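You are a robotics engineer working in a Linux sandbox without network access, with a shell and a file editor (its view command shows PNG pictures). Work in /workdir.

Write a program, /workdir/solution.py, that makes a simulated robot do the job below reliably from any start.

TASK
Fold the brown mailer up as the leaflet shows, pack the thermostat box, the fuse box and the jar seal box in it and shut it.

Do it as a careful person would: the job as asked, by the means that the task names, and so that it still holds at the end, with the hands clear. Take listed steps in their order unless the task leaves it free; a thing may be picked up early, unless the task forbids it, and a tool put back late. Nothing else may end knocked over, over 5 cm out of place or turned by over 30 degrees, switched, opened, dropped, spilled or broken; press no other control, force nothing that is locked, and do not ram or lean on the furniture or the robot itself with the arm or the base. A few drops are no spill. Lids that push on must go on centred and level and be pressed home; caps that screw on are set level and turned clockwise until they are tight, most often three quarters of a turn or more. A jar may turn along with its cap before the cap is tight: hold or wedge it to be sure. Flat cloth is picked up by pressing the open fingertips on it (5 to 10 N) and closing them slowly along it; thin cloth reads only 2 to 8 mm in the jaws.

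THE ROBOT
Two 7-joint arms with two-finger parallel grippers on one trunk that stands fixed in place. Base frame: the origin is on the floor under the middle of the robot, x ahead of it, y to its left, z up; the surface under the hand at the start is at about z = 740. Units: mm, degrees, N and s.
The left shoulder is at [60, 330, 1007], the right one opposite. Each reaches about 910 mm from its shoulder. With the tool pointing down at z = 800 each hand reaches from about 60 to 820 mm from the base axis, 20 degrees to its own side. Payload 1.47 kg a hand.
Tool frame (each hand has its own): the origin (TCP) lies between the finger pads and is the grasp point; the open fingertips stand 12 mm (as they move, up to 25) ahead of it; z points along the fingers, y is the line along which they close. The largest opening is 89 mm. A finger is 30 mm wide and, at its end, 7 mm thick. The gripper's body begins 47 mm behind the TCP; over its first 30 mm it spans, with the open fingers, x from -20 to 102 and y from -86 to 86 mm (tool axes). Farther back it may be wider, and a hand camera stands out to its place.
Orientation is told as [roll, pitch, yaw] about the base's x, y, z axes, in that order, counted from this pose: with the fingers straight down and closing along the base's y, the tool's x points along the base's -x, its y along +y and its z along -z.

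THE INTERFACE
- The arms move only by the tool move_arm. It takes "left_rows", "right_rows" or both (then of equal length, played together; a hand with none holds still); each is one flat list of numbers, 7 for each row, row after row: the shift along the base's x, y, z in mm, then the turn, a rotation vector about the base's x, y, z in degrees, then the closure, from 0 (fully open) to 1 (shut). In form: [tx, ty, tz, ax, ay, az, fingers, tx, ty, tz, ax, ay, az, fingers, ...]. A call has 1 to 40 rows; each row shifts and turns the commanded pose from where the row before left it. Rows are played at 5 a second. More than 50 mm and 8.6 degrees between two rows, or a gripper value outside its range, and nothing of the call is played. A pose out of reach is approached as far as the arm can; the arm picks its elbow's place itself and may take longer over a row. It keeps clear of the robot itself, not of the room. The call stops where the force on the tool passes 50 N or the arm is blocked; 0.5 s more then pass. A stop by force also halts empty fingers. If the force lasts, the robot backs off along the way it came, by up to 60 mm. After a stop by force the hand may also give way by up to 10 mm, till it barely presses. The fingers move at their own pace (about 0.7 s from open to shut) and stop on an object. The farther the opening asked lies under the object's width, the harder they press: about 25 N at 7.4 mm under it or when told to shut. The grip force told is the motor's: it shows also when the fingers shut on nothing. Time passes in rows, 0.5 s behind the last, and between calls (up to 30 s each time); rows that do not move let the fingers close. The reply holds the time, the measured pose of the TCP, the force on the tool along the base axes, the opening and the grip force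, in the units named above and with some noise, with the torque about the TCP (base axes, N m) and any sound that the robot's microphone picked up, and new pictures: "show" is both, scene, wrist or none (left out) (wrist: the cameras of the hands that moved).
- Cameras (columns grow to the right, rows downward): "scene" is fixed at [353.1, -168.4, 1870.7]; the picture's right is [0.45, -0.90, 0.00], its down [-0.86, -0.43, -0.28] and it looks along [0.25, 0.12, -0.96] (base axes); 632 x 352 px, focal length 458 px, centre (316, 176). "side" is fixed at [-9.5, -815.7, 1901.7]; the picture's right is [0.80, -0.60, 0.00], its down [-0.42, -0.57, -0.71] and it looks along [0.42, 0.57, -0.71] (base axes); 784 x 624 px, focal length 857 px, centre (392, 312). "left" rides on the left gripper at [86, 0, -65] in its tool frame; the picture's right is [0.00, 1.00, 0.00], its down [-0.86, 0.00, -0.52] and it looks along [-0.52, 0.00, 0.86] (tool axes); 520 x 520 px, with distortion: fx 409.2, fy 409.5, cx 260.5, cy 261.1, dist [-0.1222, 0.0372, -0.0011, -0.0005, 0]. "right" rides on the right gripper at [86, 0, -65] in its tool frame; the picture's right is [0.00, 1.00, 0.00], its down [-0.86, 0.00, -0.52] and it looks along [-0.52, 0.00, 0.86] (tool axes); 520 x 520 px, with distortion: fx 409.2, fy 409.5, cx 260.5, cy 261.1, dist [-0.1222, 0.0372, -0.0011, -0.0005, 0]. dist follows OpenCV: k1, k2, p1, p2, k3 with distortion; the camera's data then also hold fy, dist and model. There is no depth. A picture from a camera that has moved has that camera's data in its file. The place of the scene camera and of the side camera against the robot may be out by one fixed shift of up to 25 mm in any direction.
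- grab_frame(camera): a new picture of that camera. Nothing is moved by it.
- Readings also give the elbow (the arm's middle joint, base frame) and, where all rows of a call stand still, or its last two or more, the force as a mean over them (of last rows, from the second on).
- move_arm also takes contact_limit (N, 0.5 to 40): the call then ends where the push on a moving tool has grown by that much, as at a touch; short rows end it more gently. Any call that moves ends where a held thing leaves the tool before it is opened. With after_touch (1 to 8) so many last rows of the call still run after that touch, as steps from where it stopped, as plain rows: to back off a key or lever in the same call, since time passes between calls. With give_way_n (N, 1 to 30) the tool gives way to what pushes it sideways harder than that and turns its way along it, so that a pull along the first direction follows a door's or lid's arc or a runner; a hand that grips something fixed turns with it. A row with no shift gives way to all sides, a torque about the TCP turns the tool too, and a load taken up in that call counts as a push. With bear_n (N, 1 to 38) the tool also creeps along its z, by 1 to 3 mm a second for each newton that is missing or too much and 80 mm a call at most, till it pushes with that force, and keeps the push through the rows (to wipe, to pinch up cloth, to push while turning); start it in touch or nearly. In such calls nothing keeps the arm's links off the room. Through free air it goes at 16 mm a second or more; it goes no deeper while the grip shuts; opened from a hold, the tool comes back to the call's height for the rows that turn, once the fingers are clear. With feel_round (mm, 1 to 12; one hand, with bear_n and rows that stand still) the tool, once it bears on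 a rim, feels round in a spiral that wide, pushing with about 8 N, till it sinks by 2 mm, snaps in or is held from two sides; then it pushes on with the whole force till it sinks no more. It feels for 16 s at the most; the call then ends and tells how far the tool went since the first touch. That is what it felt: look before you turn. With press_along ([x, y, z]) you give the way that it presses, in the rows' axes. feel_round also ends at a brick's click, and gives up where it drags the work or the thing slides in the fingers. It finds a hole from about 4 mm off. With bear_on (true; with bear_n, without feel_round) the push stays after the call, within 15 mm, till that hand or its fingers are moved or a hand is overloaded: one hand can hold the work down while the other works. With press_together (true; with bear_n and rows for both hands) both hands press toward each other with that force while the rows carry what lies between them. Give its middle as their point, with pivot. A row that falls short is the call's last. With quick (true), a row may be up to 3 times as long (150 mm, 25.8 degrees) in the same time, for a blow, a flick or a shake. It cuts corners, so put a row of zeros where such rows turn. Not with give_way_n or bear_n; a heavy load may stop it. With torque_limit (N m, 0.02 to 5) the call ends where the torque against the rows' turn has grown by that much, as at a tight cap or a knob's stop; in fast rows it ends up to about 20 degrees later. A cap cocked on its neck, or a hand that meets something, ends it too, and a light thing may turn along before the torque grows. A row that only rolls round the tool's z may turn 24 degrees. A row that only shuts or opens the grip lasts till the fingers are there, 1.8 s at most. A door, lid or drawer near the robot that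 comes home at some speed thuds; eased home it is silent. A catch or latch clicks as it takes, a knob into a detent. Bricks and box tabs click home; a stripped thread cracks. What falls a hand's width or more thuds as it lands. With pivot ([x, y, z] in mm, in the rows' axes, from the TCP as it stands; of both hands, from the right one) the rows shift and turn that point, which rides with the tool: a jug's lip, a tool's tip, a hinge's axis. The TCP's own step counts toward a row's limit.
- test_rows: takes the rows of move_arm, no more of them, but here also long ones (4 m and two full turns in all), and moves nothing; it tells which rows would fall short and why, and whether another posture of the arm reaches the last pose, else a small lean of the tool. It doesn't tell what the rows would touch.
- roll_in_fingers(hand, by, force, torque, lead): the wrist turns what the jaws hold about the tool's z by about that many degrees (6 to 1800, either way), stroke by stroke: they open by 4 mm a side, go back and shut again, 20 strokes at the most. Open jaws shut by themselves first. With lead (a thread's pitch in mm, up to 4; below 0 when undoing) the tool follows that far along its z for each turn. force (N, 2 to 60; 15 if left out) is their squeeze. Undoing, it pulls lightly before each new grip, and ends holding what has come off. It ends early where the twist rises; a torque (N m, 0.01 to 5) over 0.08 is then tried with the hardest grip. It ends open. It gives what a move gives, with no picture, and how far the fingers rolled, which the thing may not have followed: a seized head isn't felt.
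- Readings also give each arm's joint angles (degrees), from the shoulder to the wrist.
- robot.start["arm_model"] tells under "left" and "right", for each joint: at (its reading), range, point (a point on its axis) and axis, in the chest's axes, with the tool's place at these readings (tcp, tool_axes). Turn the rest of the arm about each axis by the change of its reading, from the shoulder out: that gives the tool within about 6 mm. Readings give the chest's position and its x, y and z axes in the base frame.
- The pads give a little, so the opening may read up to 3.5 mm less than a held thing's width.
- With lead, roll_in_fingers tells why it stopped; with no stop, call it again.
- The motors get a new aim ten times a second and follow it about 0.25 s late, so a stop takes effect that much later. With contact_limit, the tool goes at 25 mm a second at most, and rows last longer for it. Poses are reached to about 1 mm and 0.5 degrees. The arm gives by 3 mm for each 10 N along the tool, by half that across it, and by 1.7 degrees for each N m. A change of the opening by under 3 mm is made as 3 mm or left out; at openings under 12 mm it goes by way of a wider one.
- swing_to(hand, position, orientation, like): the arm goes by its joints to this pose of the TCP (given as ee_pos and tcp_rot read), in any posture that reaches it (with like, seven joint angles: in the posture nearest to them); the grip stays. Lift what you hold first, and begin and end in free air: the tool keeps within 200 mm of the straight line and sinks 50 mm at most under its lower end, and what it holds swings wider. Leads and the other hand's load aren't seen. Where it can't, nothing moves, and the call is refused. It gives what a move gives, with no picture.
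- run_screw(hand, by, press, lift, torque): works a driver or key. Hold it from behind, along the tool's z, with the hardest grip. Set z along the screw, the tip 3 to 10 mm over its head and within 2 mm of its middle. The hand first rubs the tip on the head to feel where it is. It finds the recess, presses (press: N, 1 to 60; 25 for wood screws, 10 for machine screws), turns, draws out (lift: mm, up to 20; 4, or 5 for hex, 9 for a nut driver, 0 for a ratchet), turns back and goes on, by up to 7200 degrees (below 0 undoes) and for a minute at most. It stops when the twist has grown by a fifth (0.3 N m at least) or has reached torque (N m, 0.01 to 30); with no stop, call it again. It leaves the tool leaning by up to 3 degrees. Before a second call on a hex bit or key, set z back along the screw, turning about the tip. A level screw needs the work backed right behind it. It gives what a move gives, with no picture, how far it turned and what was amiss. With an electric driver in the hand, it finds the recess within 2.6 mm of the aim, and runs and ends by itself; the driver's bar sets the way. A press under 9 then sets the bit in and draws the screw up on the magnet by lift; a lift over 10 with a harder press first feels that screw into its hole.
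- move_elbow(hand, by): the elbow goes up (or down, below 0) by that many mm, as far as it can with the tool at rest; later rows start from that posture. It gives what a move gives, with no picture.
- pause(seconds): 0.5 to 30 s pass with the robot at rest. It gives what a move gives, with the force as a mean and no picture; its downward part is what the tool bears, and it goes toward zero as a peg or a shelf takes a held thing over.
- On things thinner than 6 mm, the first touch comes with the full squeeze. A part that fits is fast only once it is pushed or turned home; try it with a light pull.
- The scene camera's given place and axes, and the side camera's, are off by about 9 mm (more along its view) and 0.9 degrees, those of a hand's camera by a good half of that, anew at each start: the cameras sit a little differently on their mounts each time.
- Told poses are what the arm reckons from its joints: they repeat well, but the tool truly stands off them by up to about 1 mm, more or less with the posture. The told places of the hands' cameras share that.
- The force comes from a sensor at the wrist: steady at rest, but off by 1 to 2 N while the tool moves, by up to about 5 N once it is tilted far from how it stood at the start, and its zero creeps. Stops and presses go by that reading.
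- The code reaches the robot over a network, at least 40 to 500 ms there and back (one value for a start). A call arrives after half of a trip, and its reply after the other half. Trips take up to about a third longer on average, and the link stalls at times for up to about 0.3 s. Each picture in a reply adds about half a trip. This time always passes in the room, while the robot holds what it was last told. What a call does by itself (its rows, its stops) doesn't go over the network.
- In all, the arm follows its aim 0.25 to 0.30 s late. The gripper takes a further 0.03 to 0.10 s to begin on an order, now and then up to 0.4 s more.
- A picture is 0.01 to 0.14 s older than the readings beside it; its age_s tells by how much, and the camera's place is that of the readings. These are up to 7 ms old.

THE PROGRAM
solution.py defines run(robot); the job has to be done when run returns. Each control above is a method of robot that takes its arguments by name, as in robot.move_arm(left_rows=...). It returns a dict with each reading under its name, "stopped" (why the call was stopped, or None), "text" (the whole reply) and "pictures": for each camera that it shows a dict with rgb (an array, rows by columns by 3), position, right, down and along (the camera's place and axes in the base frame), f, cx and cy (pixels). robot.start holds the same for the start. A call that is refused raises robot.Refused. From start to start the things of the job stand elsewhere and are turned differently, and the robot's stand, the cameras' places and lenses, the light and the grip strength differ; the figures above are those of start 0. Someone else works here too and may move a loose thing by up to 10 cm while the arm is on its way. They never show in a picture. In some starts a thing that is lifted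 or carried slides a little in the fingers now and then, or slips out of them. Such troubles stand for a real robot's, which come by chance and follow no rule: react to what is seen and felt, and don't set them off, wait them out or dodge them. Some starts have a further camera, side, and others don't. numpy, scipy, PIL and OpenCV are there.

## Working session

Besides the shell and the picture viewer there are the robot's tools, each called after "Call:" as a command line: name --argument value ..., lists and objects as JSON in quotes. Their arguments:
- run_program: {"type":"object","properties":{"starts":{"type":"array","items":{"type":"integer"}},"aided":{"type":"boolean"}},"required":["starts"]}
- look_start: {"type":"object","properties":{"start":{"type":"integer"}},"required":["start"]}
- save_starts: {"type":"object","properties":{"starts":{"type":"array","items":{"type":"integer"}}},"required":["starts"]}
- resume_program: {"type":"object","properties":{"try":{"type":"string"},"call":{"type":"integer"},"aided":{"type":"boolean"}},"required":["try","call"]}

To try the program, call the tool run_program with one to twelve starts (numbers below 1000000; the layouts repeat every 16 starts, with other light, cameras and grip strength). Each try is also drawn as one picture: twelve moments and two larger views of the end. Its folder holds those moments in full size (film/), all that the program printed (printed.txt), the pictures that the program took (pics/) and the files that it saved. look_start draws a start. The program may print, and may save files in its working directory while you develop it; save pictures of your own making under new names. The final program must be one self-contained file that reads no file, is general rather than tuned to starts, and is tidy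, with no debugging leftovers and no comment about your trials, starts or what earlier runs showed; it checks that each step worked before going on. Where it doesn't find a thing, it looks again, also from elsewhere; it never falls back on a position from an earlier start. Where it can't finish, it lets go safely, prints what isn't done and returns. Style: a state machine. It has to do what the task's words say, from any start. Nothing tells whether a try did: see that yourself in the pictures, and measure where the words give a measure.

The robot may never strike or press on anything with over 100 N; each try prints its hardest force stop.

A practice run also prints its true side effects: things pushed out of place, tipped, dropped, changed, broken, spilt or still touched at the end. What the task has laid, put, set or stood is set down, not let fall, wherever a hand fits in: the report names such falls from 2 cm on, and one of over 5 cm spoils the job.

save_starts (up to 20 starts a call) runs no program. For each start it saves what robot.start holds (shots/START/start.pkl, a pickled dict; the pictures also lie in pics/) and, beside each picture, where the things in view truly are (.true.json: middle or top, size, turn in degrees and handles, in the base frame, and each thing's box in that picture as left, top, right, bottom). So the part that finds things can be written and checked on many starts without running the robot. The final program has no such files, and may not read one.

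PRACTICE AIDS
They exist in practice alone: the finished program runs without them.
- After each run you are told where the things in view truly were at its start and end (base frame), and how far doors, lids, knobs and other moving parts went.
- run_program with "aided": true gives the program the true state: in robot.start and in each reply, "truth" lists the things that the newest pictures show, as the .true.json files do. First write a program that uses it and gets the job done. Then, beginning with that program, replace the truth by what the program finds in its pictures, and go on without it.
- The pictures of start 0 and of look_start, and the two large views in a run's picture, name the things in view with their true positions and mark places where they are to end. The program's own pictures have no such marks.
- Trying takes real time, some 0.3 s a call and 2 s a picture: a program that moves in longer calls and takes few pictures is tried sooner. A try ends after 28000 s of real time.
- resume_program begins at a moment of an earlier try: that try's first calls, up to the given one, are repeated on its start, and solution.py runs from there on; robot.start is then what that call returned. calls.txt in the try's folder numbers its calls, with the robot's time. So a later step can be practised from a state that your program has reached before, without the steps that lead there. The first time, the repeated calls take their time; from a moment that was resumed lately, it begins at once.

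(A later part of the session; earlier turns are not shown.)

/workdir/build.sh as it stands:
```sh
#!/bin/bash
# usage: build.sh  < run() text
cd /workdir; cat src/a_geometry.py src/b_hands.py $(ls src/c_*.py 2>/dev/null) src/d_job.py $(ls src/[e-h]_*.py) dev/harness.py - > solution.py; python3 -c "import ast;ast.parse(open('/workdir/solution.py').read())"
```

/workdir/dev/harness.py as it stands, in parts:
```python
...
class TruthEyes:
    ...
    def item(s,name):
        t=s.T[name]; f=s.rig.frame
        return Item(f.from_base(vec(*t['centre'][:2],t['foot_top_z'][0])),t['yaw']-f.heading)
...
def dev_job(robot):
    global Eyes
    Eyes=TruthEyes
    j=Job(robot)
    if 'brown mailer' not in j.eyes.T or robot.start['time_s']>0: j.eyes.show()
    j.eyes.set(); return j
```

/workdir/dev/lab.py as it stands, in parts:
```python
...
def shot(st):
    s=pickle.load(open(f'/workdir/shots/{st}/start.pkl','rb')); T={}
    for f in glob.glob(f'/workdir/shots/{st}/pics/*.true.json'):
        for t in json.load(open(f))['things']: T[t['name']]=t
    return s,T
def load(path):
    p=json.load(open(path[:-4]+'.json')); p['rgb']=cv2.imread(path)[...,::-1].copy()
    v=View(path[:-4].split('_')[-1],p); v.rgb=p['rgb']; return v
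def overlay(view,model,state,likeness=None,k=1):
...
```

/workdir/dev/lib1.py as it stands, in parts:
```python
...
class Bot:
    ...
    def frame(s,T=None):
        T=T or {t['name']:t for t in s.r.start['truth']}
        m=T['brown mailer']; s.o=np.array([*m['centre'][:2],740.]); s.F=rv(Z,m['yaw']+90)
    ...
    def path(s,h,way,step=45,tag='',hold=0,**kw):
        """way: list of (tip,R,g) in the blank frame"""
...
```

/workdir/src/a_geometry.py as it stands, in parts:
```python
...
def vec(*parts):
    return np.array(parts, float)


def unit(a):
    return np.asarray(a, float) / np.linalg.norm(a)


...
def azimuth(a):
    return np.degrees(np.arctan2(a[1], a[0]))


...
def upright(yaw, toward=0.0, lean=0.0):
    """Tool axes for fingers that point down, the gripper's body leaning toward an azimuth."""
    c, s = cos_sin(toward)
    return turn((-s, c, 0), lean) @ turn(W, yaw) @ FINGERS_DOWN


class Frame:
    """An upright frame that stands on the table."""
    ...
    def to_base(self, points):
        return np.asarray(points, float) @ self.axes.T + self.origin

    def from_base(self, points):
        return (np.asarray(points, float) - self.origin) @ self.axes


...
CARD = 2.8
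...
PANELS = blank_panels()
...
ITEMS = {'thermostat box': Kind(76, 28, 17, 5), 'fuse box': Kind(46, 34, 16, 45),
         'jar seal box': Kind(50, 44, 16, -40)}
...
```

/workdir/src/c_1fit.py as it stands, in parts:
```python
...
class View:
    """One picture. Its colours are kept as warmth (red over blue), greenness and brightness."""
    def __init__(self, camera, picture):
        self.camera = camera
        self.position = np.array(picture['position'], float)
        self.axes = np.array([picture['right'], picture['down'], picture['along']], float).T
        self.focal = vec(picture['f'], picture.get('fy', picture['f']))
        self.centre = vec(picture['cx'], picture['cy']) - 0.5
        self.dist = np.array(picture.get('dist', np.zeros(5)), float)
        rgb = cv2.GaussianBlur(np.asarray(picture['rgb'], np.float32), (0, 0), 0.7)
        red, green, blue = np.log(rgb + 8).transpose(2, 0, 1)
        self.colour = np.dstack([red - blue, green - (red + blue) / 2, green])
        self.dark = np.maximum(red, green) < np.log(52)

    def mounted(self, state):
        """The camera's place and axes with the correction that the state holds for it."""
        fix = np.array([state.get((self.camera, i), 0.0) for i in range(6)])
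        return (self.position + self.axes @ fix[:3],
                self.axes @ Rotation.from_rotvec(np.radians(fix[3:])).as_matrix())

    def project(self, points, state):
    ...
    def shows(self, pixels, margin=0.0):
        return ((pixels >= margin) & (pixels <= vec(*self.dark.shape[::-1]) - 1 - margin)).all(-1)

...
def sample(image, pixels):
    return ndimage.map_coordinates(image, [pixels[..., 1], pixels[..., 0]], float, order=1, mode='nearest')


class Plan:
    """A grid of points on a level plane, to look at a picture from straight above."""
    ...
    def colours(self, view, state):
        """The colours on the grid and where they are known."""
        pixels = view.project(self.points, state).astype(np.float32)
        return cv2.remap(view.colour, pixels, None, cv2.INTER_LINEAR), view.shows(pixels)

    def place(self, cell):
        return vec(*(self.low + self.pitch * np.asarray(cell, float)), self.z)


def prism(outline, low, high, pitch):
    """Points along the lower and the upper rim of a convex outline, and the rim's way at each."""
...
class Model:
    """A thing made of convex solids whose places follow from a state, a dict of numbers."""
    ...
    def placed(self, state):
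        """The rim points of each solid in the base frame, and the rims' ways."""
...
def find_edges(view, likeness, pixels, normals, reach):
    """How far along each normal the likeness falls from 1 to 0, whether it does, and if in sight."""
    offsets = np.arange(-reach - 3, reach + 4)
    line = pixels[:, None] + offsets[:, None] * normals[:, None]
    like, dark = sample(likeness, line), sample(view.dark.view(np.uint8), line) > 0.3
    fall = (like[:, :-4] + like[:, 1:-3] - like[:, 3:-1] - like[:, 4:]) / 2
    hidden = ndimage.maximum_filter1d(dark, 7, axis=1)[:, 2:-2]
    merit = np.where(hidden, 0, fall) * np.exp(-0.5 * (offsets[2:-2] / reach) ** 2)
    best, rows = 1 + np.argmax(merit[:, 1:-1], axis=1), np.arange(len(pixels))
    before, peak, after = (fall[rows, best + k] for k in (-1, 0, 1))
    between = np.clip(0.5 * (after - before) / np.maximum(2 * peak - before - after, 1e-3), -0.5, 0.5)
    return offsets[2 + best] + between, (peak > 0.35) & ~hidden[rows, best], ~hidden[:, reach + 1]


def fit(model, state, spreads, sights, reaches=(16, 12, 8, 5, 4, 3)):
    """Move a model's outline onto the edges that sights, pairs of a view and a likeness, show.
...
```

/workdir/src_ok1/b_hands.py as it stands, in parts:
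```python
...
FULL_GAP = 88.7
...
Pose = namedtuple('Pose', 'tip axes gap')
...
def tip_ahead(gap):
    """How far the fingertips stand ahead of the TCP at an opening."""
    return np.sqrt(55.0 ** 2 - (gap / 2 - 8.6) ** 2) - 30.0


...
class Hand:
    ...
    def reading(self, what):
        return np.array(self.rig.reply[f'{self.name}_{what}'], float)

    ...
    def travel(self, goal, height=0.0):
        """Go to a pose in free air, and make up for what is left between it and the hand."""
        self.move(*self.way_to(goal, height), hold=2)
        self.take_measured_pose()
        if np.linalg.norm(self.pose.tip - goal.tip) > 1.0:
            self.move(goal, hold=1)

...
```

```bash
cd /workdir; cat src/d_job.py src/e_pack.py src/f_lid.py
```

```text
# ---------------------------------------------------------------------------------- the job

def along(stops, at):
    """Interpolate a table whose first column rises."""
    stops = np.array(stops, float)
    return [np.interp(at, stops[:, 0], column) for column in stops.T[1:]]


OVERFOLD = 152.0


def grip_height(lean):
    """How high over a small box's foot the middle of the fingertips takes it."""
    return 5 + 15 * cos_sin(lean)[1]


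class Job:
    def __init__(self, robot):
        self.rig = Rig(robot)
        self.left, self.right = self.rig.left, self.rig.right
        self.eyes = Eyes(self.rig)

    def note(self, tag, hand=None):
        pass

    # ------------------------------------------------------------------ shared moves

    def pin(self, hand, u, v, axes, gap, force, height=120.0):
        """Press the bottom on the table with the fingertips and keep it so."""
        hand.travel(Pose(vec(u, v, 25), axes, gap), height)
        hand.tare()
        if not hand.touch(-30 * W, 4.0, step=2.5):
            raise StepFailed('the bottom is not under the fingers')
        for _ in range(2):
            hand.bear(-W, force, hold=4)
            hand.shift(0.7 * hand.force * (U + V), step=2.0)
        hand.bear(-W, force, hold=4, bear_on=True)
        self.note('pin', hand)

    def drag(self, hand, axes, at, x, y, heading, force=18.0):
        """Slide the mailer over the table with the open fingertips pressed on it."""
        frame = self.rig.frame
        hand.travel(Pose(vec(*at, 20), axes, FULL_GAP), 100.0)
        if not hand.touch(-25 * W, 3.0, step=2.5):
            raise StepFailed('the card is not under the fingers')
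        hand.bear(-W, force, hold=5)
        start = hand.pose
        spin, goal = wrap(heading - frame.heading), frame.from_base(vec(x, y, frame.origin[2]))
        count = int(np.ceil(max(np.linalg.norm(goal) / 8, abs(spin) / 2.5, 1)))
        poses = [Pose(k * goal + turn(W, k * spin) @ start.tip, turn(W, k * spin) @ start.axes, FULL_GAP)
                 for k in np.linspace(0, 1, count + 1)[1:]]
        hand.bear(-W, force, *poses, hold=2)
        self.note('dragged', hand)
        self.rig.frame = Frame(x, y, frame.origin[2], heading)
        hand.lift_off(60 * W)

    def carry(self, hand, x, y, heading):
        """Slide the mailer over the table by a wall that the hand holds."""
        frame, start = self.rig.frame, hand.pose
        spin, goal = wrap(heading - frame.heading), frame.from_base(vec(x, y, frame.origin[2]))
        count = int(np.ceil(max(np.linalg.norm(goal) / 12, abs(spin) / 3, 1)))
        hand.move(*[shifted(turned(start, W, k * spin), k * goal)
                    for k in np.linspace(0, 1, count + 1)[1:]], hold=1)
        self.rig.frame = Frame(x, y, frame.origin[2], heading)

    # ------------------------------------------------------------------ the steps

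    def place_blank(self):
        x, y, heading = self.eyes.edge_place()
        self.drag(self.left, upright(180), (15, 145), x, y, heading)
        self.eyes.locate()

    def fold_front_wall(self):
        left, right = self.left, self.right
        self.pin(left, 22, 35, upright(180, 90, 30), 0.0, 22.0, 60)
        axes = upright(90, 180, 40)

        def push(angle):
            if angle < 50:
                return back_on(panel_point('front', {'front': angle}, -107.7, -25, -CARD / 2), axes, U, 9)
            reach = np.interp(angle, [50, 90], [49.7, 46.0])
            return back_on(panel_point('front', {'front': angle}, -49 - reach, -25, -CARD / 2), axes, U)

        below = shifted(push(0), -10 * W)
        right.travel(shifted(below, vec(-25, 0, 50)), 120)
        right.move(shifted(below, -25 * U), below, step=8)
        right.tare()
        right.move(*[push(a) for a in np.arange(0, 151, 5.0)], hold=2)
        for _ in range(8):
            u, _, w = right.measured.tip
            fold = 183.5 - azimuth((u + 49, w - CARD / 2))
            self.note(f'front {fold:.0f}', right); self.eyes.show()
            if fold > OVERFOLD - 1 or np.linalg.norm(right.force) > 30:
                break
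            right.shift(vec(0.45, 0, -0.9) * min(OVERFOLD + 1 - fold, 5), step=1.5, hold=2)
        right.move(*[push(a) for a in np.arange(140, 59, -10.0)])
        right.move(shifted(right.pose, vec(-15, 0, 60)))
        self.eyes.show()
        self.hold_front_wall(right, 86, 90)
        left.lift_off(70 * W)
        left.travel(Pose(vec(100, 200, 100), upright(180), 50.0))
        self.eyes.show()
        self.carry(right, *self.eyes.working_place())
        self.eyes.locate()

    def hold_front_wall(self, hand, angle, final=92):
        side = LEFT if hand is self.left else RIGHT

        def grip(fold, gap):
            axes = turn(W, -side * 22) @ upright(180 + 90 * side, 180, 90)
            return Pose(panel_point('front', {'front': fold}, -79, side * 30),
                        panel_pose('front', {'front': fold})[0] @ axes, gap)

        hand.travel(drawn_back(grip(angle, 46.0), 55), 85)
        hand.move(grip(angle, 46.0), step=12)
        hand.move(grip(angle, 0.0), step=4, hold=3)
        self.note('holds', hand)
        hand.move(*[grip(a, 0.0) for a in np.linspace(angle, final, 4)[1:]], hold=1)
        self.note('holds', hand)

    # The back wall's fold, with the lid's and the wing's that keep the hand clear of the rest.
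    BACK_ARC = [(0, 0, 42), (30, 2, 35), (60, 2, 22), (90, -5, 5), (112, -14, -8), (130, -6, -22),
                (142, -8, -34), (153, -14, -42)]

    def fold_back_wall(self):
        left, right = self.left, self.right
        wing = ('wing', LEFT)

        def grip(wall):
            lid, flap = along(self.BACK_ARC, wall)
            folds = {'back': wall, 'lid': lid, wing: flap}
            axes = panel_pose(wing, folds)[0] @ upright(180, 90, 90)
            return Pose(panel_point(wing, folds, 132, 95), axes, 0.0)

        def arc(first, last):
            return [grip(wall) for wall in np.linspace(first, last, int(abs(last - first) / 4) + 2)[1:]]

        def wall_fold():
            tip, axes, _ = left.measured
            hinge = tip + axes @ vec(-24.5, 0.8 * left.force @ axes[:, 1], 14)
            return 180 - np.degrees(np.arcsin(min((hinge[2] - CARD / 2) / 58.5, 1)))

        pinch, level = grip(0), right.pose
        left.travel(pad_on(vec(132, 146, 25), pinch.axes, 50.0, -V))
        right.move(turned(level, U, 8, vec(0, -93, 0)), step=3, hold=1)
        left.move(*[pad_on(point, pinch.axes, 50.0, -V) for point in (vec(132, 140, 8), vec(132, 104, 8))], step=6)
        right.move(level, step=3)
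        under = panel_point(wing, {wing: 42}, 132, 95, -CARD / 2)
        left.move(pad_on(under, pinch.axes, 50.0, -V), pad_on(under, pinch.axes, 14.0, -V), pinch, step=4, hold=3)
        self.note('pinched', left); self.eyes.show()
        left.move(*arc(0, 50), hold=1)
        self.note('50', left); self.eyes.show()
        left.move(*arc(50, 100), shifted(grip(108), vec(-8, 0, 2)), hold=1)
        self.note('108', left); self.eyes.show()
        left.bear(-W, 10.0, hold=5)
        self.note('112', left); self.eyes.show()
        self.release(right)
        right.shift(vec(-90, -130, 10))
        self.eyes.show()
        left.move(*[shifted(pose, vec(-10, 0, -6)) for pose in arc(112, OVERFOLD)], hold=2)
        for _ in range(8):
            self.note(f'back {wall_fold():.0f}', left); self.eyes.show()
            if wall_fold() > OVERFOLD - 1 or np.linalg.norm(left.force) > 32:
                break
            left.shift(vec(-0.3, 0, -1) * min(OVERFOLD + 1 - wall_fold(), 6), step=1.5, hold=2)
        slid = (left.measured.tip - grip(OVERFOLD).tip) * (U + V)
        left.move(*[shifted(pose, slid) for pose in arc(OVERFOLD, 88)], hold=1)
        self.release(left, 40.0, 70.0)
        self.eyes.locate()

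    def release(self, hand, gap=36.0, by=45.0):
        hand.move(hand.pose._replace(gap=gap), hold=1)
        hand.move(drawn_back(hand.pose, by))

    def fold_ear(self, hand, side, end):
        """Sweep an ear round its hinge with one finger and squeeze it to its wall."""
        out = side * (112 if end > 0 else 90)
        axes = upright(out, out, 58)

        def at(inward, outward, gap=50.0):
            corner = vec(end * (49 - inward), side * (90 + outward), 0)
            tip = pad_on(corner - 15 * axes[:, 0], axes, gap, end * U).tip
            return Pose(vec(*tip[:2], 20), axes, gap)

        first = -52 if end > 0 else -42
        hand.travel(at(first, 64), 20 if hand.pose.tip[2] < 40 else 90)
        hand.move(at(first, 27), step=15)
        hand.move(at(-14, 27), at(6, 21), at(17, 11), at(21, 0), at(21, -24), step=7)
        hand.move(at(11, -24, 20.0 if end > 0 else 13.0), step=4, hold=3)
        hand.move(at(21, -24), step=6, hold=1)
        hand.move(at(21, 8), at(10, 64), step=15)
        self.eyes.show()

    # Where the inner finger's tip goes to roll a side wall in: v, w, lean, opening.
    ROLL_IN = [(196, 11, 50, 0), (188, 47, 50, 0), (166, 76, 50, 0), (139, 93, 50, 0),
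               (112, 102, 50, 0), (86, 102, 50, 0), (70, 96, 45, 0), (63, 90, 33, 58),
               (54, 76, 26, 58), (50, 62, 24, 56), (51, 49, 19, 47), (57, 38, 10, 39),
               (66, 29, 2, 30), (77, 23, 0, 19)]

    def fold_side_wall(self, hand, side, holder):
        def at(v, w, lean, gap):
            axes = turn(U, -side * lean) @ upright(180, 180, 20)
            return drawn_back(pad_on(vec(0, side * v, w), axes, gap, side * V), 5)

        level, first = holder.pose, at(*self.ROLL_IN[0])
        hand.travel(shifted(first, vec(0, side * 40, 25)), 110)
        holder.move(turned(level, U, side * 10, vec(0, -side * 94, 0)), step=3, hold=1)
        hand.move(shifted(first, side * 30 * V), first, step=8)
        holder.move(level, step=3)
        self.note('under', hand); self.eyes.show()
        hand.move(*[at(*key) for key in self.ROLL_IN[1:]], step=6, hold=1)
        hand.move(at(89.5, 23, 0, 0), hold=3)
        self.note('squeezed', hand); self.eyes.show((hand.name,))
        self.release(hand, 30.0, 55.0)
        hand.move(Pose(vec(-4, side * 86, 76), upright(180, 180, 20), 0.0), hold=2)
        hand.tare()
        if not hand.touch(-20 * W, 3.0):
            raise StepFailed('the side wall does not stand')
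        hand.bear(-W, 18.0, hold=6)
        self.note('pressed', hand)
        hand.lift_off(40 * W)
        self.eyes.show((hand.name,))

    # ------------------------------------------------------------------ packing

    def grips(self, item, across):
        """Ways to take a small box, best first: tool axes and the tips' height over its foot."""
        yaw = item.yaw + (0 if across else 90)
        outward = azimuth(item.foot - self.rig.frame.from_base(self.right.shoulder))
        yaw = outward + wrap(yaw - outward, 180)
        for spin, lean in ((0, 12), (0, 18), (180, 10), (0, 25)) + ((() if across else ((0, 32),))):
            yield upright(yaw + spin, yaw + spin + 180, lean), lean

    def pick(self, name, across=True):
        """Take a small box across its width, or else by its ends. Returns the grip's lean."""
        hand, kind = self.right, ITEMS[name]
        item = self.eyes.item(name)
        width = kind.width if across else kind.length
        for axes, lean in self.grips(item, across):
            grip = Pose(item.foot + grip_height(lean) * W, axes, min(width + 22, FULL_GAP))
            if hand.reaches(hand.way_to(shifted(grip, 60 * W), 90) + [grip]):
                break
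        else:
            return None
        hand.travel(shifted(grip, 60 * W), 90)
        self.eyes.show((hand.name,))
        hand.tare()
        hand.move(shifted(grip, 22 * W))
        hand.move(grip, step=4, contact_limit=5.0)
        hand.move(grip._replace(gap=width - 6), hold=3)
        self.note('gripped', hand)
        hand.shift(32 * W, step=10)
        return lean

    def put_in(self, name, lean):
        hand, kind = self.right, ITEMS[name]
        down = Pose(vec(3, kind.slot, CARD + grip_height(lean)), upright(0, 180, lean), hand.gap)
        over = shifted(down, 68 * W)
        beside = over._replace(tip=vec(-20, -150, hand.pose.tip[2]))
        hand.travel(beside)
        hand.move(beside._replace(tip=vec(-10, -150, over.tip[2])), over, hold=1)
        self.note('over', hand); self.eyes.show((hand.name,))
        hand.tare()
        hand.move(shifted(down, 22 * W), step=12)
        print(hand.touch(-26 * W, 3.0, step=2.0))
        self.note('down', hand)
        hand.set_gap(kind.width + 5)
        hand.lift_off(80 * W)
        self.eyes.show((hand.name,))

    # ------------------------------------------------------------------ the lid

    def hold_side_wall(self, hand):
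        grip = Pose(vec(-6, hand.side * 89.6, 45), upright(180, 180, 40), 36.0)
        hand.travel(drawn_back(grip, 60), 0)
        hand.move(grip, step=12)
        hand.move(grip._replace(gap=0.0), step=4, hold=3)
        self.note('wall held', hand)

    def crease_tuck(self, hand):
        """Pinch the end of the tuck flap and roll it round its hinge."""
        def grip(fold, gap=0.0):
            folds = {'back': 90, 'lid': self.lid, 'tuck': fold}
            axes = turn(W, hand.side * 72) @ upright(180 + 90 * hand.side, 0, 90)
            return Pose(panel_point('tuck', folds, 228, hand.side * 56), panel_pose('tuck', folds)[0] @ axes, gap)

        hand.travel(drawn_back(grip(0, 46.0), 60), 190)
        hand.move(grip(0, 46.0), step=12)
        hand.move(grip(0), step=4, hold=3)
        self.note('tuck held', hand)
        hand.move(*[grip(fold) for fold in np.arange(0, 126, 6.25)], hold=2)
        self.note('creased', hand); self.eyes.show()
        hand.move(*[grip(fold) for fold in np.arange(117, 70, -7.5)], hold=1)
        self.release(hand, 24.0, 95.0)
        self.eyes.show()

    def fold_wing(self, hand):
        """Sweep a wing round its hinge with the shut fingers, then squeeze it to the lid."""
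        folds = {'back': 90, 'lid': self.lid}
        axes = turn(V, -self.lid) @ upright(hand.side * 90, hand.side * 90, 75)

        def at(inward, outward, gap):
            return pad_on(panel_point('lid', folds, 161, hand.side * (81 + outward), inward), axes, gap, U)

        hand.travel(at(-34, 85, 0.0), 130)
        hand.move(at(-34, 34, 0.0), step=15)
        hand.move(*[at(*place, 0.0) for place in ((-12, 34), (10, 30), (26, 19), (32, 3), (30, -12), (22, -26))],
                  step=7, hold=1)
        self.note('swept', hand); self.eyes.show()
        hand.move(at(30, 0, 0.0), at(28, 32, 0.0), at(28, 32, 56.0), step=12, hold=2)
        self.eyes.show()
        hand.move(at(30, 0, 56.0), at(28, -24, 56.0), step=7)
        hand.move(at(9, -24, 10.5), step=4, hold=3)
        self.note('wing squeezed', hand); self.eyes.show()
        hand.move(at(26, -24, 50.0), step=6, hold=1)
        hand.move(at(26, 8, 50.0), at(20, 70, 50.0), step=15)
        self.eyes.show()

    def shut_lid(self, hand):
        """Take the lid and the bent tuck flap between the fingertips and lead the flap in."""
        def on_lid(lid, behind):
            return panel_point('lid', {'back': 90, 'lid': lid}, 202.5 - behind, 0, -CARD / 2)

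        def wedge(lid):
            lean = min(lid, np.interp(lid, [10, 66], [10, 22]))
            first, second = np.radians([lid - lean, 58 - lid + lean])
            depth = 31 * np.cos(second)
            gap = depth * (np.tan(first) + np.tan(second)) + CARD / 2 * (1 / np.cos(first) + 1 / np.cos(second))
            return pad_on(on_lid(lid, depth / np.cos(first)), upright(90, 180, lean), gap, -U)

        closed = wedge(self.lid)
        wide = shifted(closed._replace(gap=54.0), -2 * U)
        hand.travel(drawn_back(wide, 55), 215)
        hand.move(drawn_back(wide, -10), step=6)
        hand.move(pad_on(on_lid(self.lid, 27), closed.axes, 14.0, -U), step=4, hold=3)
        self.note('tuck squeezed', hand); self.eyes.show()
        hand.move(pad_on(on_lid(self.lid, 24), closed.axes, 30.0, -U), closed, step=4, hold=2)
        self.note('wedge', hand); self.eyes.show()
        hand.move(*[wedge(lid) for lid in np.linspace(self.lid, 56, 20)[1:]], hold=1)
        self.note('56', hand); self.eyes.show()
        hand.move(*[wedge(lid) for lid in np.linspace(56, 66, 5)[1:]], hold=1)
        self.note('66', hand); self.eyes.show(('scene', hand.name))
        hand.move(*[pad_on(on_lid(67, 40), upright(90, 180, lean), gap, -U)
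                    for lean, gap in ((16, 46), (8, 54), (0, 64))], hold=1)
        self.note('let go', hand); self.eyes.show(('scene', hand.name))
        hand.move(*[pad_on(on_lid(lid, 40), upright(90), 64.0, -U) for lid in np.linspace(67, 88, 9)[1:]], hold=1)
        self.note('88', hand); self.eyes.show(('scene', hand.name))
        hand.move(Pose(on_lid(88, 25), upright(90), 0.0), step=4, hold=2)
        for force in (6, 14, 24):
            hand.bear(-W, force, hold=5)
            self.note(f'pressed {force}', hand); self.eyes.show()
        hand.lift_off(60 * W)
        self.eyes.show(('scene', 'side', hand.name))
```

View /workdir/start0/pics/000_scene.png

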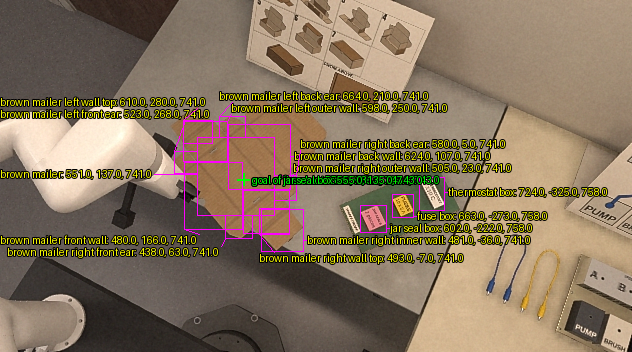

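```bash
cd /workdir; cat > v/t.py <<'EOF'
import sys; sys.path.insert(0,'dev')
from lab import *
ims=[shot(s)[0]['pictures']['scene']['rgb'][...,::-1] for s in range(16)]
print([i.shape for i in ims]); print([list(shot(s)[0]['pictures']) for s in range(16)])
ims=[cv2.resize(i,(632,352)) for i in ims]
cv2.imwrite('v/a.png',np.vstack([np.hstack(ims[i:i+3]) for i in range(0,12,3)]))
for s in range(16):
    r,T=shot(s); p=r['pictures']['scene']; print(s,np.round(p['position']),round(p['f']),'L',r['left_ee_pos'],'R',r['right_ee_pos'],T['brown mailer']['centre'],round(T['brown mailer']['yaw']+90))
EOF
python3 v/t.py
```

```text
[(352, 632, 3), (352, 632, 3), (352, 632, 3), (352, 632, 3), (352, 632, 3), (352, 632, 3), (352, 632, 3), (352, 632, 3), (352, 632, 3), (352, 632, 3), (352, 632, 3), (352, 632, 3), (352, 632, 3), (352, 632, 3), (352, 632, 3), (352, 632, 3)]
[['scene', 'right', 'left', 'side'], ['scene', 'right', 'left', 'side'], ['scene', 'right', 'left', 'side'], ['scene', 'right', 'left', 'side'], ['scene', 'right', 'left', 'side'], ['scene', 'right', 'left', 'side'], ['scene', 'right', 'left', 'side'], ['scene', 'right', 'left', 'side'], ['scene', 'right', 'left', 'side'], ['scene', 'right', 'left', 'side'], ['scene', 'right', 'left', 'side'], ['scene', 'right', 'left', 'side'], ['scene', 'right', 'left', 'side'], ['scene', 'right', 'left', 'side'], ['scene', 'right', 'left', 'side'], ['scene', 'right', 'left', 'side']]
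0 [ 353. -168. 1871.] 458 L [433.2, 162.7, 1022.2] R [320.5, -633.9, 1030.6] [551.0, 137.0, 741.0] -22
1 [ 445.   37. 1877.] 478 L [415.1, 204.9, 1071.8] R [445.4, -673.7, 1023.7] [603.0, 178.0, 741.0] 5
2 [ 474.  -22. 1711.] 444 L [459.0, 239.6, 973.8] R [420.5, -193.6, 1039.7] [636.0, 218.0, 741.0] -14
3 [ 514.  167. 1700.] 420 L [427.0, 179.0, 1033.9] R [426.1, -181.9, 1073.2] [650.0, 200.0, 741.0] -4
4 [ 465.  275. 1655.] 398 L [398.4, 236.1, 1077.0] R [436.8, -153.6, 1004.0] [573.0, 161.0, 741.0] -9
5 [ 452. -126. 1704.] 358 L [440.1, 142.4, 992.4] R [545.6, -217.2, 979.0] [600.0, 157.0, 741.0] -2
6 [ 450.   -3. 1738.] 298 L [405.1, 223.8, 1038.7] R [432.4, -165.5, 1023.6] [574.0, 190.0, 741.0] 25
7 [ 469.  267. 1698.] 353 L [446.3, 121.7, 1051.5] R [423.9, -185.4, 1081.5] [547.0, 150.0, 741.0] -18
8 [ 454.  230. 1855.] 422 L [423.1, 187.5, 1056.6] R [461.5, -654.0, 1001.9] [583.0, 247.0, 741.0] 2
9 [ 466.  415. 1639.] 365 L [409.3, 216.6, 1066.6] R [446.4, -123.3, 1008.1] [571.0, 224.0, 741.0] -2
10 [ 467.   72. 1711.] 484 L [436.7, 153.4, 992.1] R [412.8, -209.2, 1058.2] [573.0, 187.0, 741.0] -28
11 [ 380.  426. 1660.] 321 L [430.5, 240.4, 1021.4] R [384.5, -73.0, 1062.1] [570.0, 276.0, 741.0] 38
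12 [ 401.  262. 1712.] 348 L [454.7, 85.5, 1043.2] R [416.3, -258.5, 1055.0] [536.0, 133.0, 741.0] 1
13 [ 438. -252. 1896.] 455 L [484.4, 224.2, 994.3] R [459.9, -656.5, 1019.2] [655.0, 239.0, 741.0] -1
14 [ 339. -359. 1845.] 484 L [403.9, 225.7, 1042.0] R [448.1, -670.3, 1022.3] [555.0, 188.0, 741.0] -14
15 [ 418. -183. 1691.] 354 L [433.8, 160.9, 1072.1] R [473.1, -318.0, 986.4] [599.0, 123.0, 741.0] -11
```

View /workdir/v/a.png

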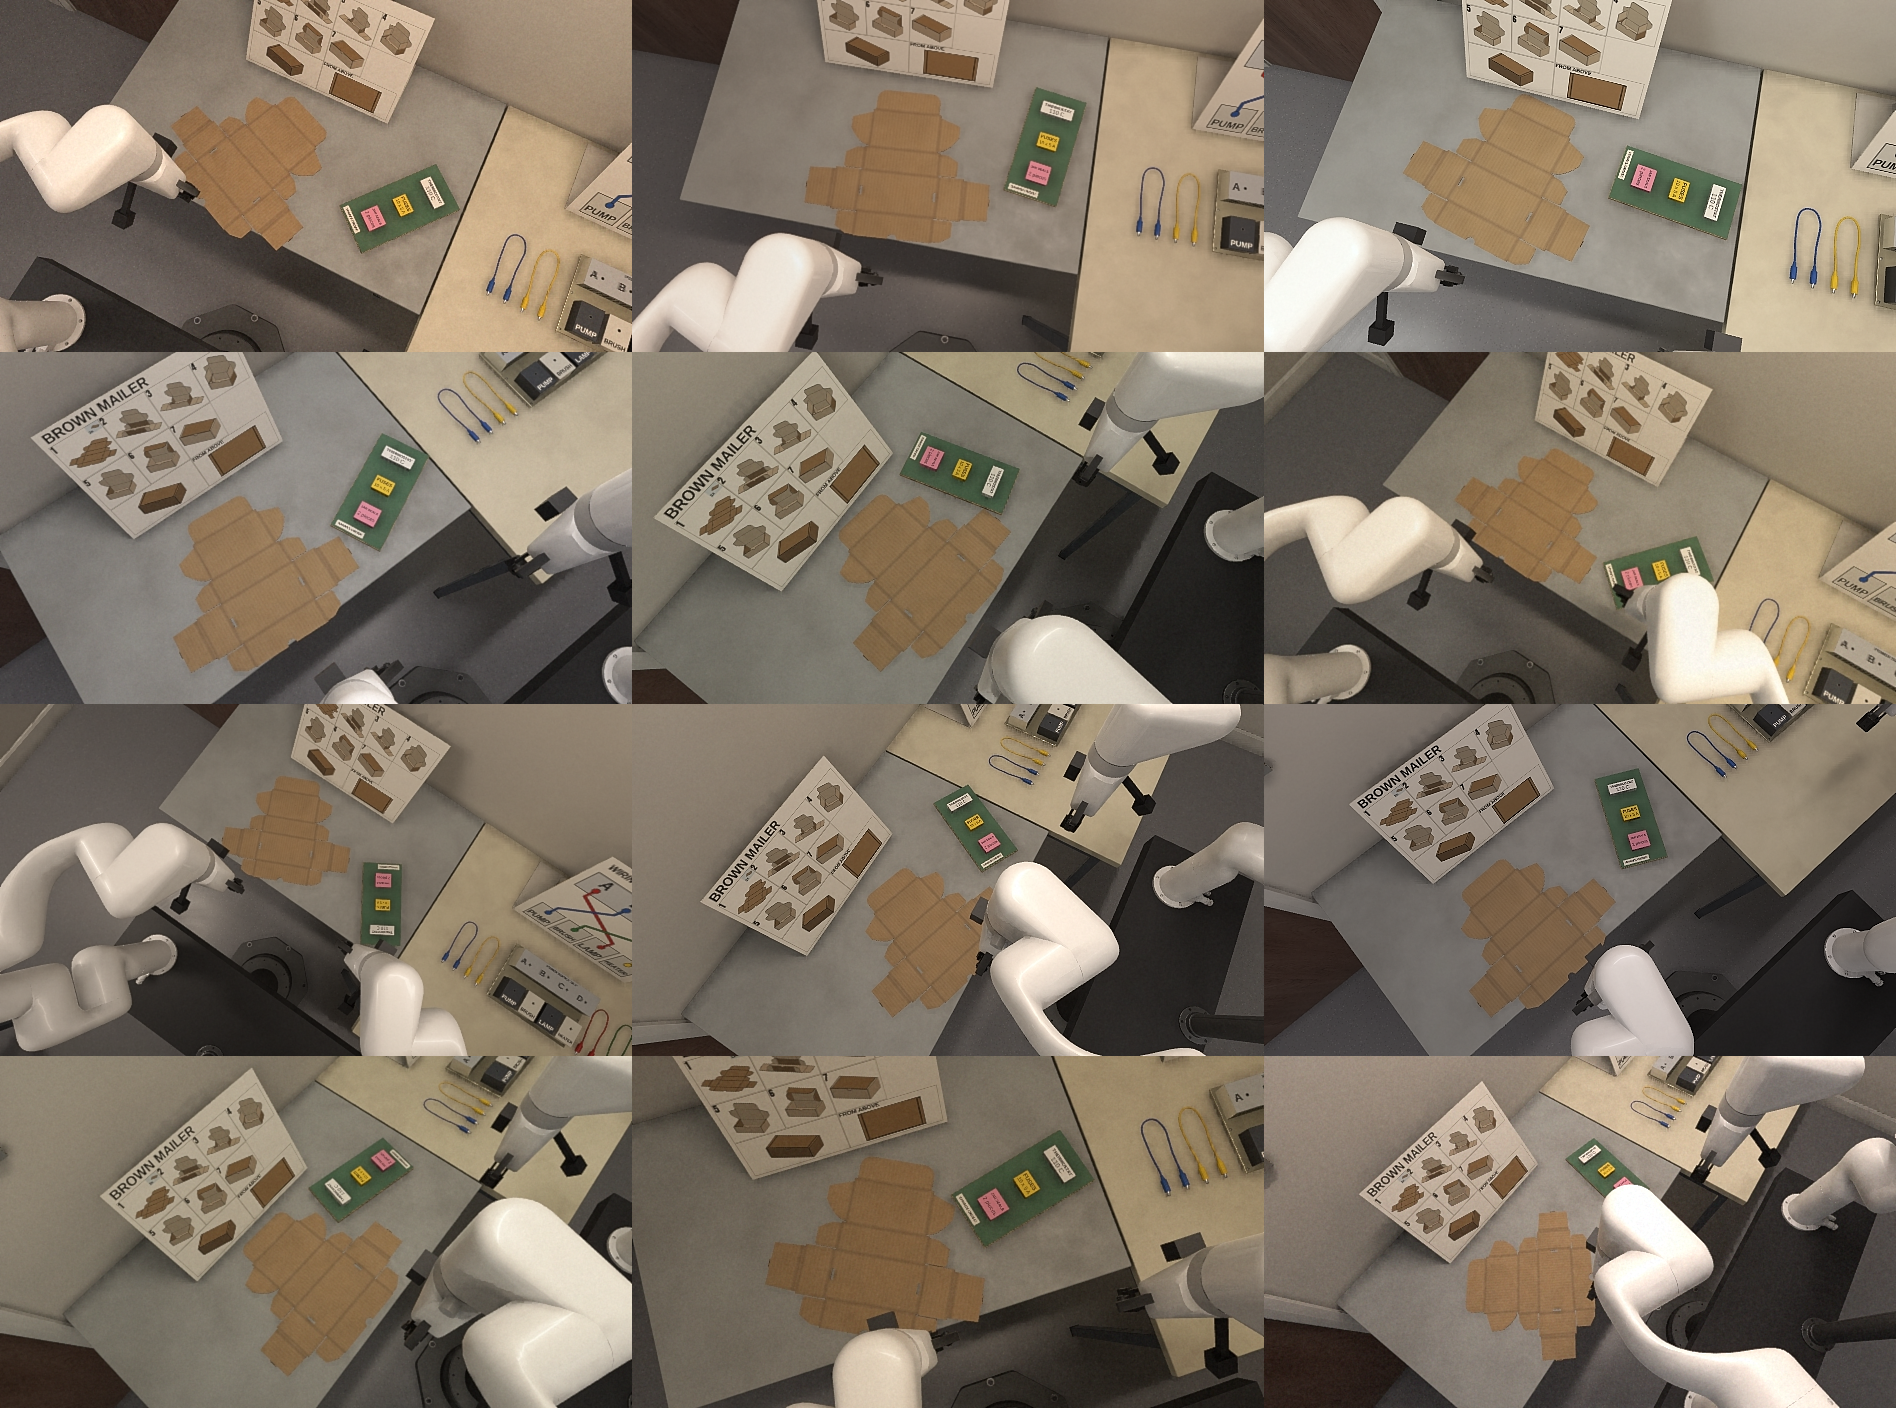

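```bash
cd /workdir; cat dev/kin.py; python3 - <<'EOF'
import pickle,numpy as np
s=pickle.load(open('shots/0/start.pkl','rb'))
m=s['arm_model']['left']; print(m.keys() if isinstance(m,dict) else type(m))
for j in m['joints'] if 'joints' in m else []: print(j)
print(s['left_elbow'],s['left_ee_pos'])
EOF
ls runs/047*/pics | head -20; cat runs/047*/pics/*left.json | head -c 700
```

```text
import numpy as np, pickle
from scipy.spatial.transform import Rotation as Rot
def rodr(a,t):
    K=np.array([[0,-a[2],a[1]],[a[2],0,-a[0]],[-a[1],a[0],0]]); return np.eye(3)+np.sin(t)*K+(1-np.cos(t))*K@K
class Kin:
    def __init__(s,start,h):
        m=start['arm_model'][h]; o=np.array(start['chest position'])
        s.at=np.array(m['at']); s.lim=np.array(m['range']); s.pt=np.array(m['point'])+o
        s.ax=np.array(m['axis']); s.ax/=np.linalg.norm(s.ax,axis=1)[:,None]
        s.tcp=np.array(m['tcp'])+o; s.Rt=np.array(m['tool_axes']).T
    def fk(s,q):
        R=np.eye(3); t=np.zeros(3); P=[];A=[]
        for i in range(7):
            P.append(R@s.pt[i]+t); A.append(R@s.ax[i])
            Q=rodr(s.ax[i],np.radians(q[i]-s.at[i])); t=t+R@(s.pt[i]-Q@s.pt[i]); R=R@Q
        return R@s.tcp+t,R@s.Rt,np.array(P),np.array(A)
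    def ik(s,p,R,q0,it=60,up=0.0):
        q=np.array(q0,float)
        for k in range(it):
            p1,R1,P,A=s.fk(q)
            e=np.r_[(p-p1)/300,Rot.from_matrix(R@R1.T).as_rotvec()]
            if np.linalg.norm(e)<1e-4: break
            J=np.vstack([np.cross(A,p1-P).T/300,A.T])
            dq=J.T@np.linalg.solve(J@J.T+1e-3*np.eye(6),e)
            q=np.clip(q+np.degrees(dq*min(1,0.3/np.abs(dq).max())),s.lim[:,0],s.lim[:,1])
        p1,R1,P,A=s.fk(q)
        return q,np.linalg.norm(p-p1),np.degrees(Rot.from_matrix(R@R1.T).magnitude())
dict_keys(['at', 'range', 'point', 'axis', 'slides', 'tcp', 'tool_axes'])
[51.9, 352.0, 1304.1] [433.2, 162.7, 1022.2]
366_side.json
366_side.png
371_side.json
371_side.png
373_side.json
373_side.png
375_side.json
375_side.png
377_scene.json
377_scene.png
378_left.json
378_left.png
380_scene.json
380_scene.png
381_left.json
381_left.png
383_scene.json
383_scene.png
384_left.json
384_left.png
{"position": [532.6, 25.6, 897.9], "right": [-0.9263, -0.0482, -0.3737], "down": [-0.2394, 0.8413, 0.4848], "along": [0.2911, 0.5385, -0.7907], "f": 409.2, "cx": 260.5, "cy": 261.1, "fy": 409.5, "dist": [-0.1222, 0.0372, -0.0011, -0.0005, 0], "model": "radial", "age_s": 0.052}{"position": [551.4, 27.3, 907.2], "right": [-0.9984, -0.058, -0.0024], "down": [-0.0507, 0.8506, 0.5235], "along": [-0.0283, 0.5227, -0.852], "f": 409.2, "cx": 260.5, "cy": 261.1, "fy": 409.5, "dist": [-0.1222, 0.0372, -0.0011, -0.0005, 0], "model": "radial", "age_s": 0.027}{"position": [546.7, 26.7, 888.7], "right": [-0.9984, -0.058, -0.0052], "down": [-0.0522, 0.8504, 0.5236], "along": [-0.026, 0.5229, -0.8519], "f":
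```

```bash
cd /workdir; python3 - <<'EOF'
import pickle,numpy as np
np.set_printoptions(precision=1,suppress=True)
s=pickle.load(open('shots/0/start.pkl','rb'))
m=s['arm_model']['left']
print(np.array(m['point'])+s['chest position']); print(np.array(m['tcp'])+s['chest position'])
EOF
cat > src/c_2eyes.py <<'EOF'


# ---------------------------------------------------------------------------------- seeing

PLACE = ('x', 'y', 'heading')
CUBE = np.array([(x, y, z) for x in (-1, 1) for y in (-1, 1) for z in (-1, 1)], float)
BALL = np.vstack([CUBE / np.sqrt(3), np.eye(3), -np.eye(3)])
MAILER = Model({name: prism(panel.outline, 0, CARD, 9.0) for name, panel in PANELS.items()}, panel_pose)


def ramp(a, zero, one):
    return np.clip((a - zero) / (one - zero), 0, 1)


def frame_of(state):
    return Frame(state['x'], state['y'], state['z'], state['heading'])


def card_likeness(view, table, contrast=0.42):
    """How like brown card each pixel is, given the colour of the grey table."""
    warmth, green, _ = (view.colour - table).transpose(2, 0, 1)
    return (ramp(warmth, 0, contrast) * ramp(green, -0.2, -0.1) * ramp(green, 0.3, 0.2)
            * ~view.dark).astype(np.float32)


def search(sights, state, headings, low, high):
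    """The mailer's place that suits the pictures best, by sliding its outline over the table."""
    plan, half, best = Plan(low, high, state['z'], 4.0), 110, (-np.inf, state)
    votes = []
    for view, likeness in sights:
        pixels = view.project(plan.points, state)
        votes.append((2 * sample(likeness, pixels) - 1) * view.shows(pixels)
                     * (1 - sample(view.hidden.view(np.uint8), pixels)))
    for heading in headings:
        solids, _ = MAILER.placed({**state, 'heading': heading})
        score = 0.0
        for (view, _), vote in zip(sights, votes):
            eye = view.mounted(state)[0]
            shadow = np.zeros((2 * half + 1,) * 2, np.uint8)
            for points in solids:
                cast = eye + (points - eye) * (eye[2] - state['z']) / np.maximum(eye[2] - points[:, 2:], 30)
                cells = (cast[:, :2] - (state['x'], state['y'])) / plan.pitch + half
                cv2.fillConvexPoly(shadow, cv2.convexHull(np.round(cells).astype(np.int32)), 1)
            score = score + cv2.filter2D(vote, -1, shadow.astype(float), borderType=cv2.BORDER_CONSTANT)
        row, column = np.unravel_index(np.argmax(score), score.shape)
        if score[row, column] > best[0]:
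            x, y, _ = plan.place((column, row))
            best = score[row, column], {**state, 'x': x, 'y': y, 'heading': heading}
    return best[1]
EOF
python3 - <<'EOF'
import re
p='/workdir/src/c_1fit.py'; s=open(p).read()
s=s.replace("""        self.dark = np.maximum(red, green) < np.log(52)
""","""        self.dark = np.maximum(red, green) < np.log(52)
        self.hidden = self.dark.copy()
""")
s=s.replace("sample(view.dark.view(np.uint8), line) > 0.3","sample(view.hidden.view(np.uint8), line) > 0.3")
open(p,'w').write(s)
EOF
cat > v/t.py <<'EOF'
import sys,time; sys.path.insert(0,'dev')
from lab import *
out=[]
for st in range(16):
    r,T=shot(st); t0=time.time()
    v=View('scene',r['pictures']['scene']); v.rgb=r['pictures']['scene']['rgb']
    state=dict(x=600,y=180,z=740,heading=0)
    col,known=Plan((450,-100),(900,500),740,8.).colours(v,state)
    table=np.percentile(col[known],35,axis=0); table[1]=np.median(col[known][:,1])
    like=card_likeness(v,table)
    s=search([(v,like)],state,np.arange(-180,180,6.),(250,-400),(1100,800)); t1=time.time()
    s2,share=fit(MAILER,s,dict(x=20,y=20,heading=8),[(v,like)],(8,6,4,3))
    m=T['brown mailer']
    print(st,np.round(table,2).tolist(),np.array([s['x'],s['y'],s['heading']]),np.array([s2['x']-m['centre'][0],s2['y']-m['centre'][1],s2['heading']-m['yaw']-90]),round(share,2),round(t1-t0,2),round(time.time()-t1,2))
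    out.append(overlay(v,MAILER,s2,like))
cv2.imwrite('v/a.png',np.vstack([np.hstack(out[i:i+2]) for i in (0,6,10)]))
EOF
python3 v/t.py
```

```text
[[  60.   330.1 1007.2]
 [  60.   330.1 1007.2]
 [   6.4  374.4 1291.8]
 [  52.6  352.5 1303.9]
 [ 365.6  197.2 1269.1]
 [ 365.6  197.2 1269.1]
 [ 433.3  162.5 1172.2]]
[ 433.4  162.5 1022.4]
0 [0.23000000417232513, 0.019999999552965164, 4.840000152587891] [558. 168. -24.] [ 5.5 27.8 -0.3] 0.92 0.43 0.03
1 [0.18000000715255737, 0.009999999776482582, 4.78000020980835] [610. 188.   6.] [ 7.9 12.4 -0.7] 0.93 0.4 0.03
2 [0.09000000357627869, 0.019999999552965164, 4.949999809265137] [630. 208. -12.] [-4.9 -6.7  0.5] 0.98 0.42 0.03
3 [0.07000000029802322, 0.009999999776482582, 4.829999923706055] [642. 204.  -6.] [-8.   5.3 -1.4] 0.95 0.41 0.03
4 [0.11999999731779099, 0.03999999910593033, 4.739999771118164] [578. 160.  -6.] [ 3.9  2.6 -0. ] 0.98 0.42 0.04
5 [0.2199999988079071, 0.03999999910593033, 4.809999942779541] [602. 144.   0.] [  3.2 -10.7  -0.8] 0.96 0.49 0.04
6 [0.17000000178813934, 0.019999999552965164, 4.710000038146973] [570. 208.  24.] [-2.5 15.9 -0.5] 0.97 0.54 0.04
7 [0.15000000596046448, 0.019999999552965164, 4.760000228881836] [554. 144. -18.] [ 5.1 -6.1  0.2] 0.81 0.54 0.04
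8 [0.09000000357627869, -0.0, 4.639999866485596] [594. 240.   0.] [  9.3 -10.7   0.5] 0.96 0.53 0.04
9 [0.1599999964237213, 0.03999999910593033, 4.739999771118164] [570. 212.   0.] [-1.5 -9.1  0.2] 0.9 0.51 0.03
10 [0.2199999988079071, 0.029999999329447746, 4.619999885559082] [582. 188. -30.] [ 9.1  0.4 -0.1] 0.91 0.44 0.03
11 [0.15000000596046448, 0.009999999776482582, 4.840000152587891] [566. 272.  36.] [-0.6 -5.7 -0.3] 0.96 0.45 0.03
12 [0.12999999523162842, 0.0, 4.980000019073486] [534. 132.   0.] [-1.6 -4.6  0.3] 0.72 0.46 0.04
13 [0.07999999821186066, 0.009999999776482582, 4.800000190734863] [618. 220.   0.] [-34.2 -17.9  -0.5] 0.9 0.46 0.03
14 [0.20999999344348907, 0.0, 4.789999961853027] [542. 180. -12.] [-14.   -4.9   0.4] 0.98 0.47 0.03
15 [0.14000000059604645, 0.009999999776482582, 4.659999847412109] [590. 128. -12.] [-10.    5.    0.3] 0.97 0.46 0.03
```

```bash
cd /workdir; cat > src/c_3views.py <<'EOF'


CAMERA_AT = vec(86, 0, -65)
CAMERA_AIM = unit((-0.44, 0, 0.90))


def looking_at(target, axes, distance):
    """The pose from which the hand's camera sees a point, clear of the fingers."""
    tcp = target - axes @ (distance * CAMERA_AIM + CAMERA_AT)
    return Pose(tcp + tip_ahead(FULL_GAP) * axes[:, 2], axes, FULL_GAP)
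EOF
./build.sh <<'EOF'
def run(robot):
    j=dev_job(robot); rig=j.rig; L,R=j.left,j.right
    f=rig.frame; rig.frame=Frame(0,0,740,0)
    def park(h): h.travel(Pose(vec(330,h.side*520,240),upright(180+h.side*90),FULL_GAP),200)
    for h,yaws,lean in ((L,(20,100,180),15),(R,(330,230,130),25)):
        target=rig.frame.from_base(f.to_base(vec(50,h.side*60,0)))
        toward=azimuth(h.shoulder-target)
        for yaw in yaws:
            p=looking_at(target,upright(yaw,toward,lean),340)
            try: h.travel(p,150)
            except StepFailed as e: print(e)
            print(h.name,yaw,p.tip,robot.grab_frame(camera=h.name)['time_s'],h.reading('joint angles'))
        if h is R:
            target=np.mean([j.eyes.item(n).foot for n in ITEMS],0)
            toward=azimuth(h.shoulder-target-(0,0,740))
            p=looking_at(target,upright(180+toward-180,toward,25),380)
            try: h.travel(p,150)
            except StepFailed as e: print(e)
            print('board',p.tip,robot.grab_frame(camera=h.name)['time_s'],h.reading('joint angles'))
        park(h)
    robot.grab_frame(camera='scene')
EOF
echo ok
```

```text
ok
```

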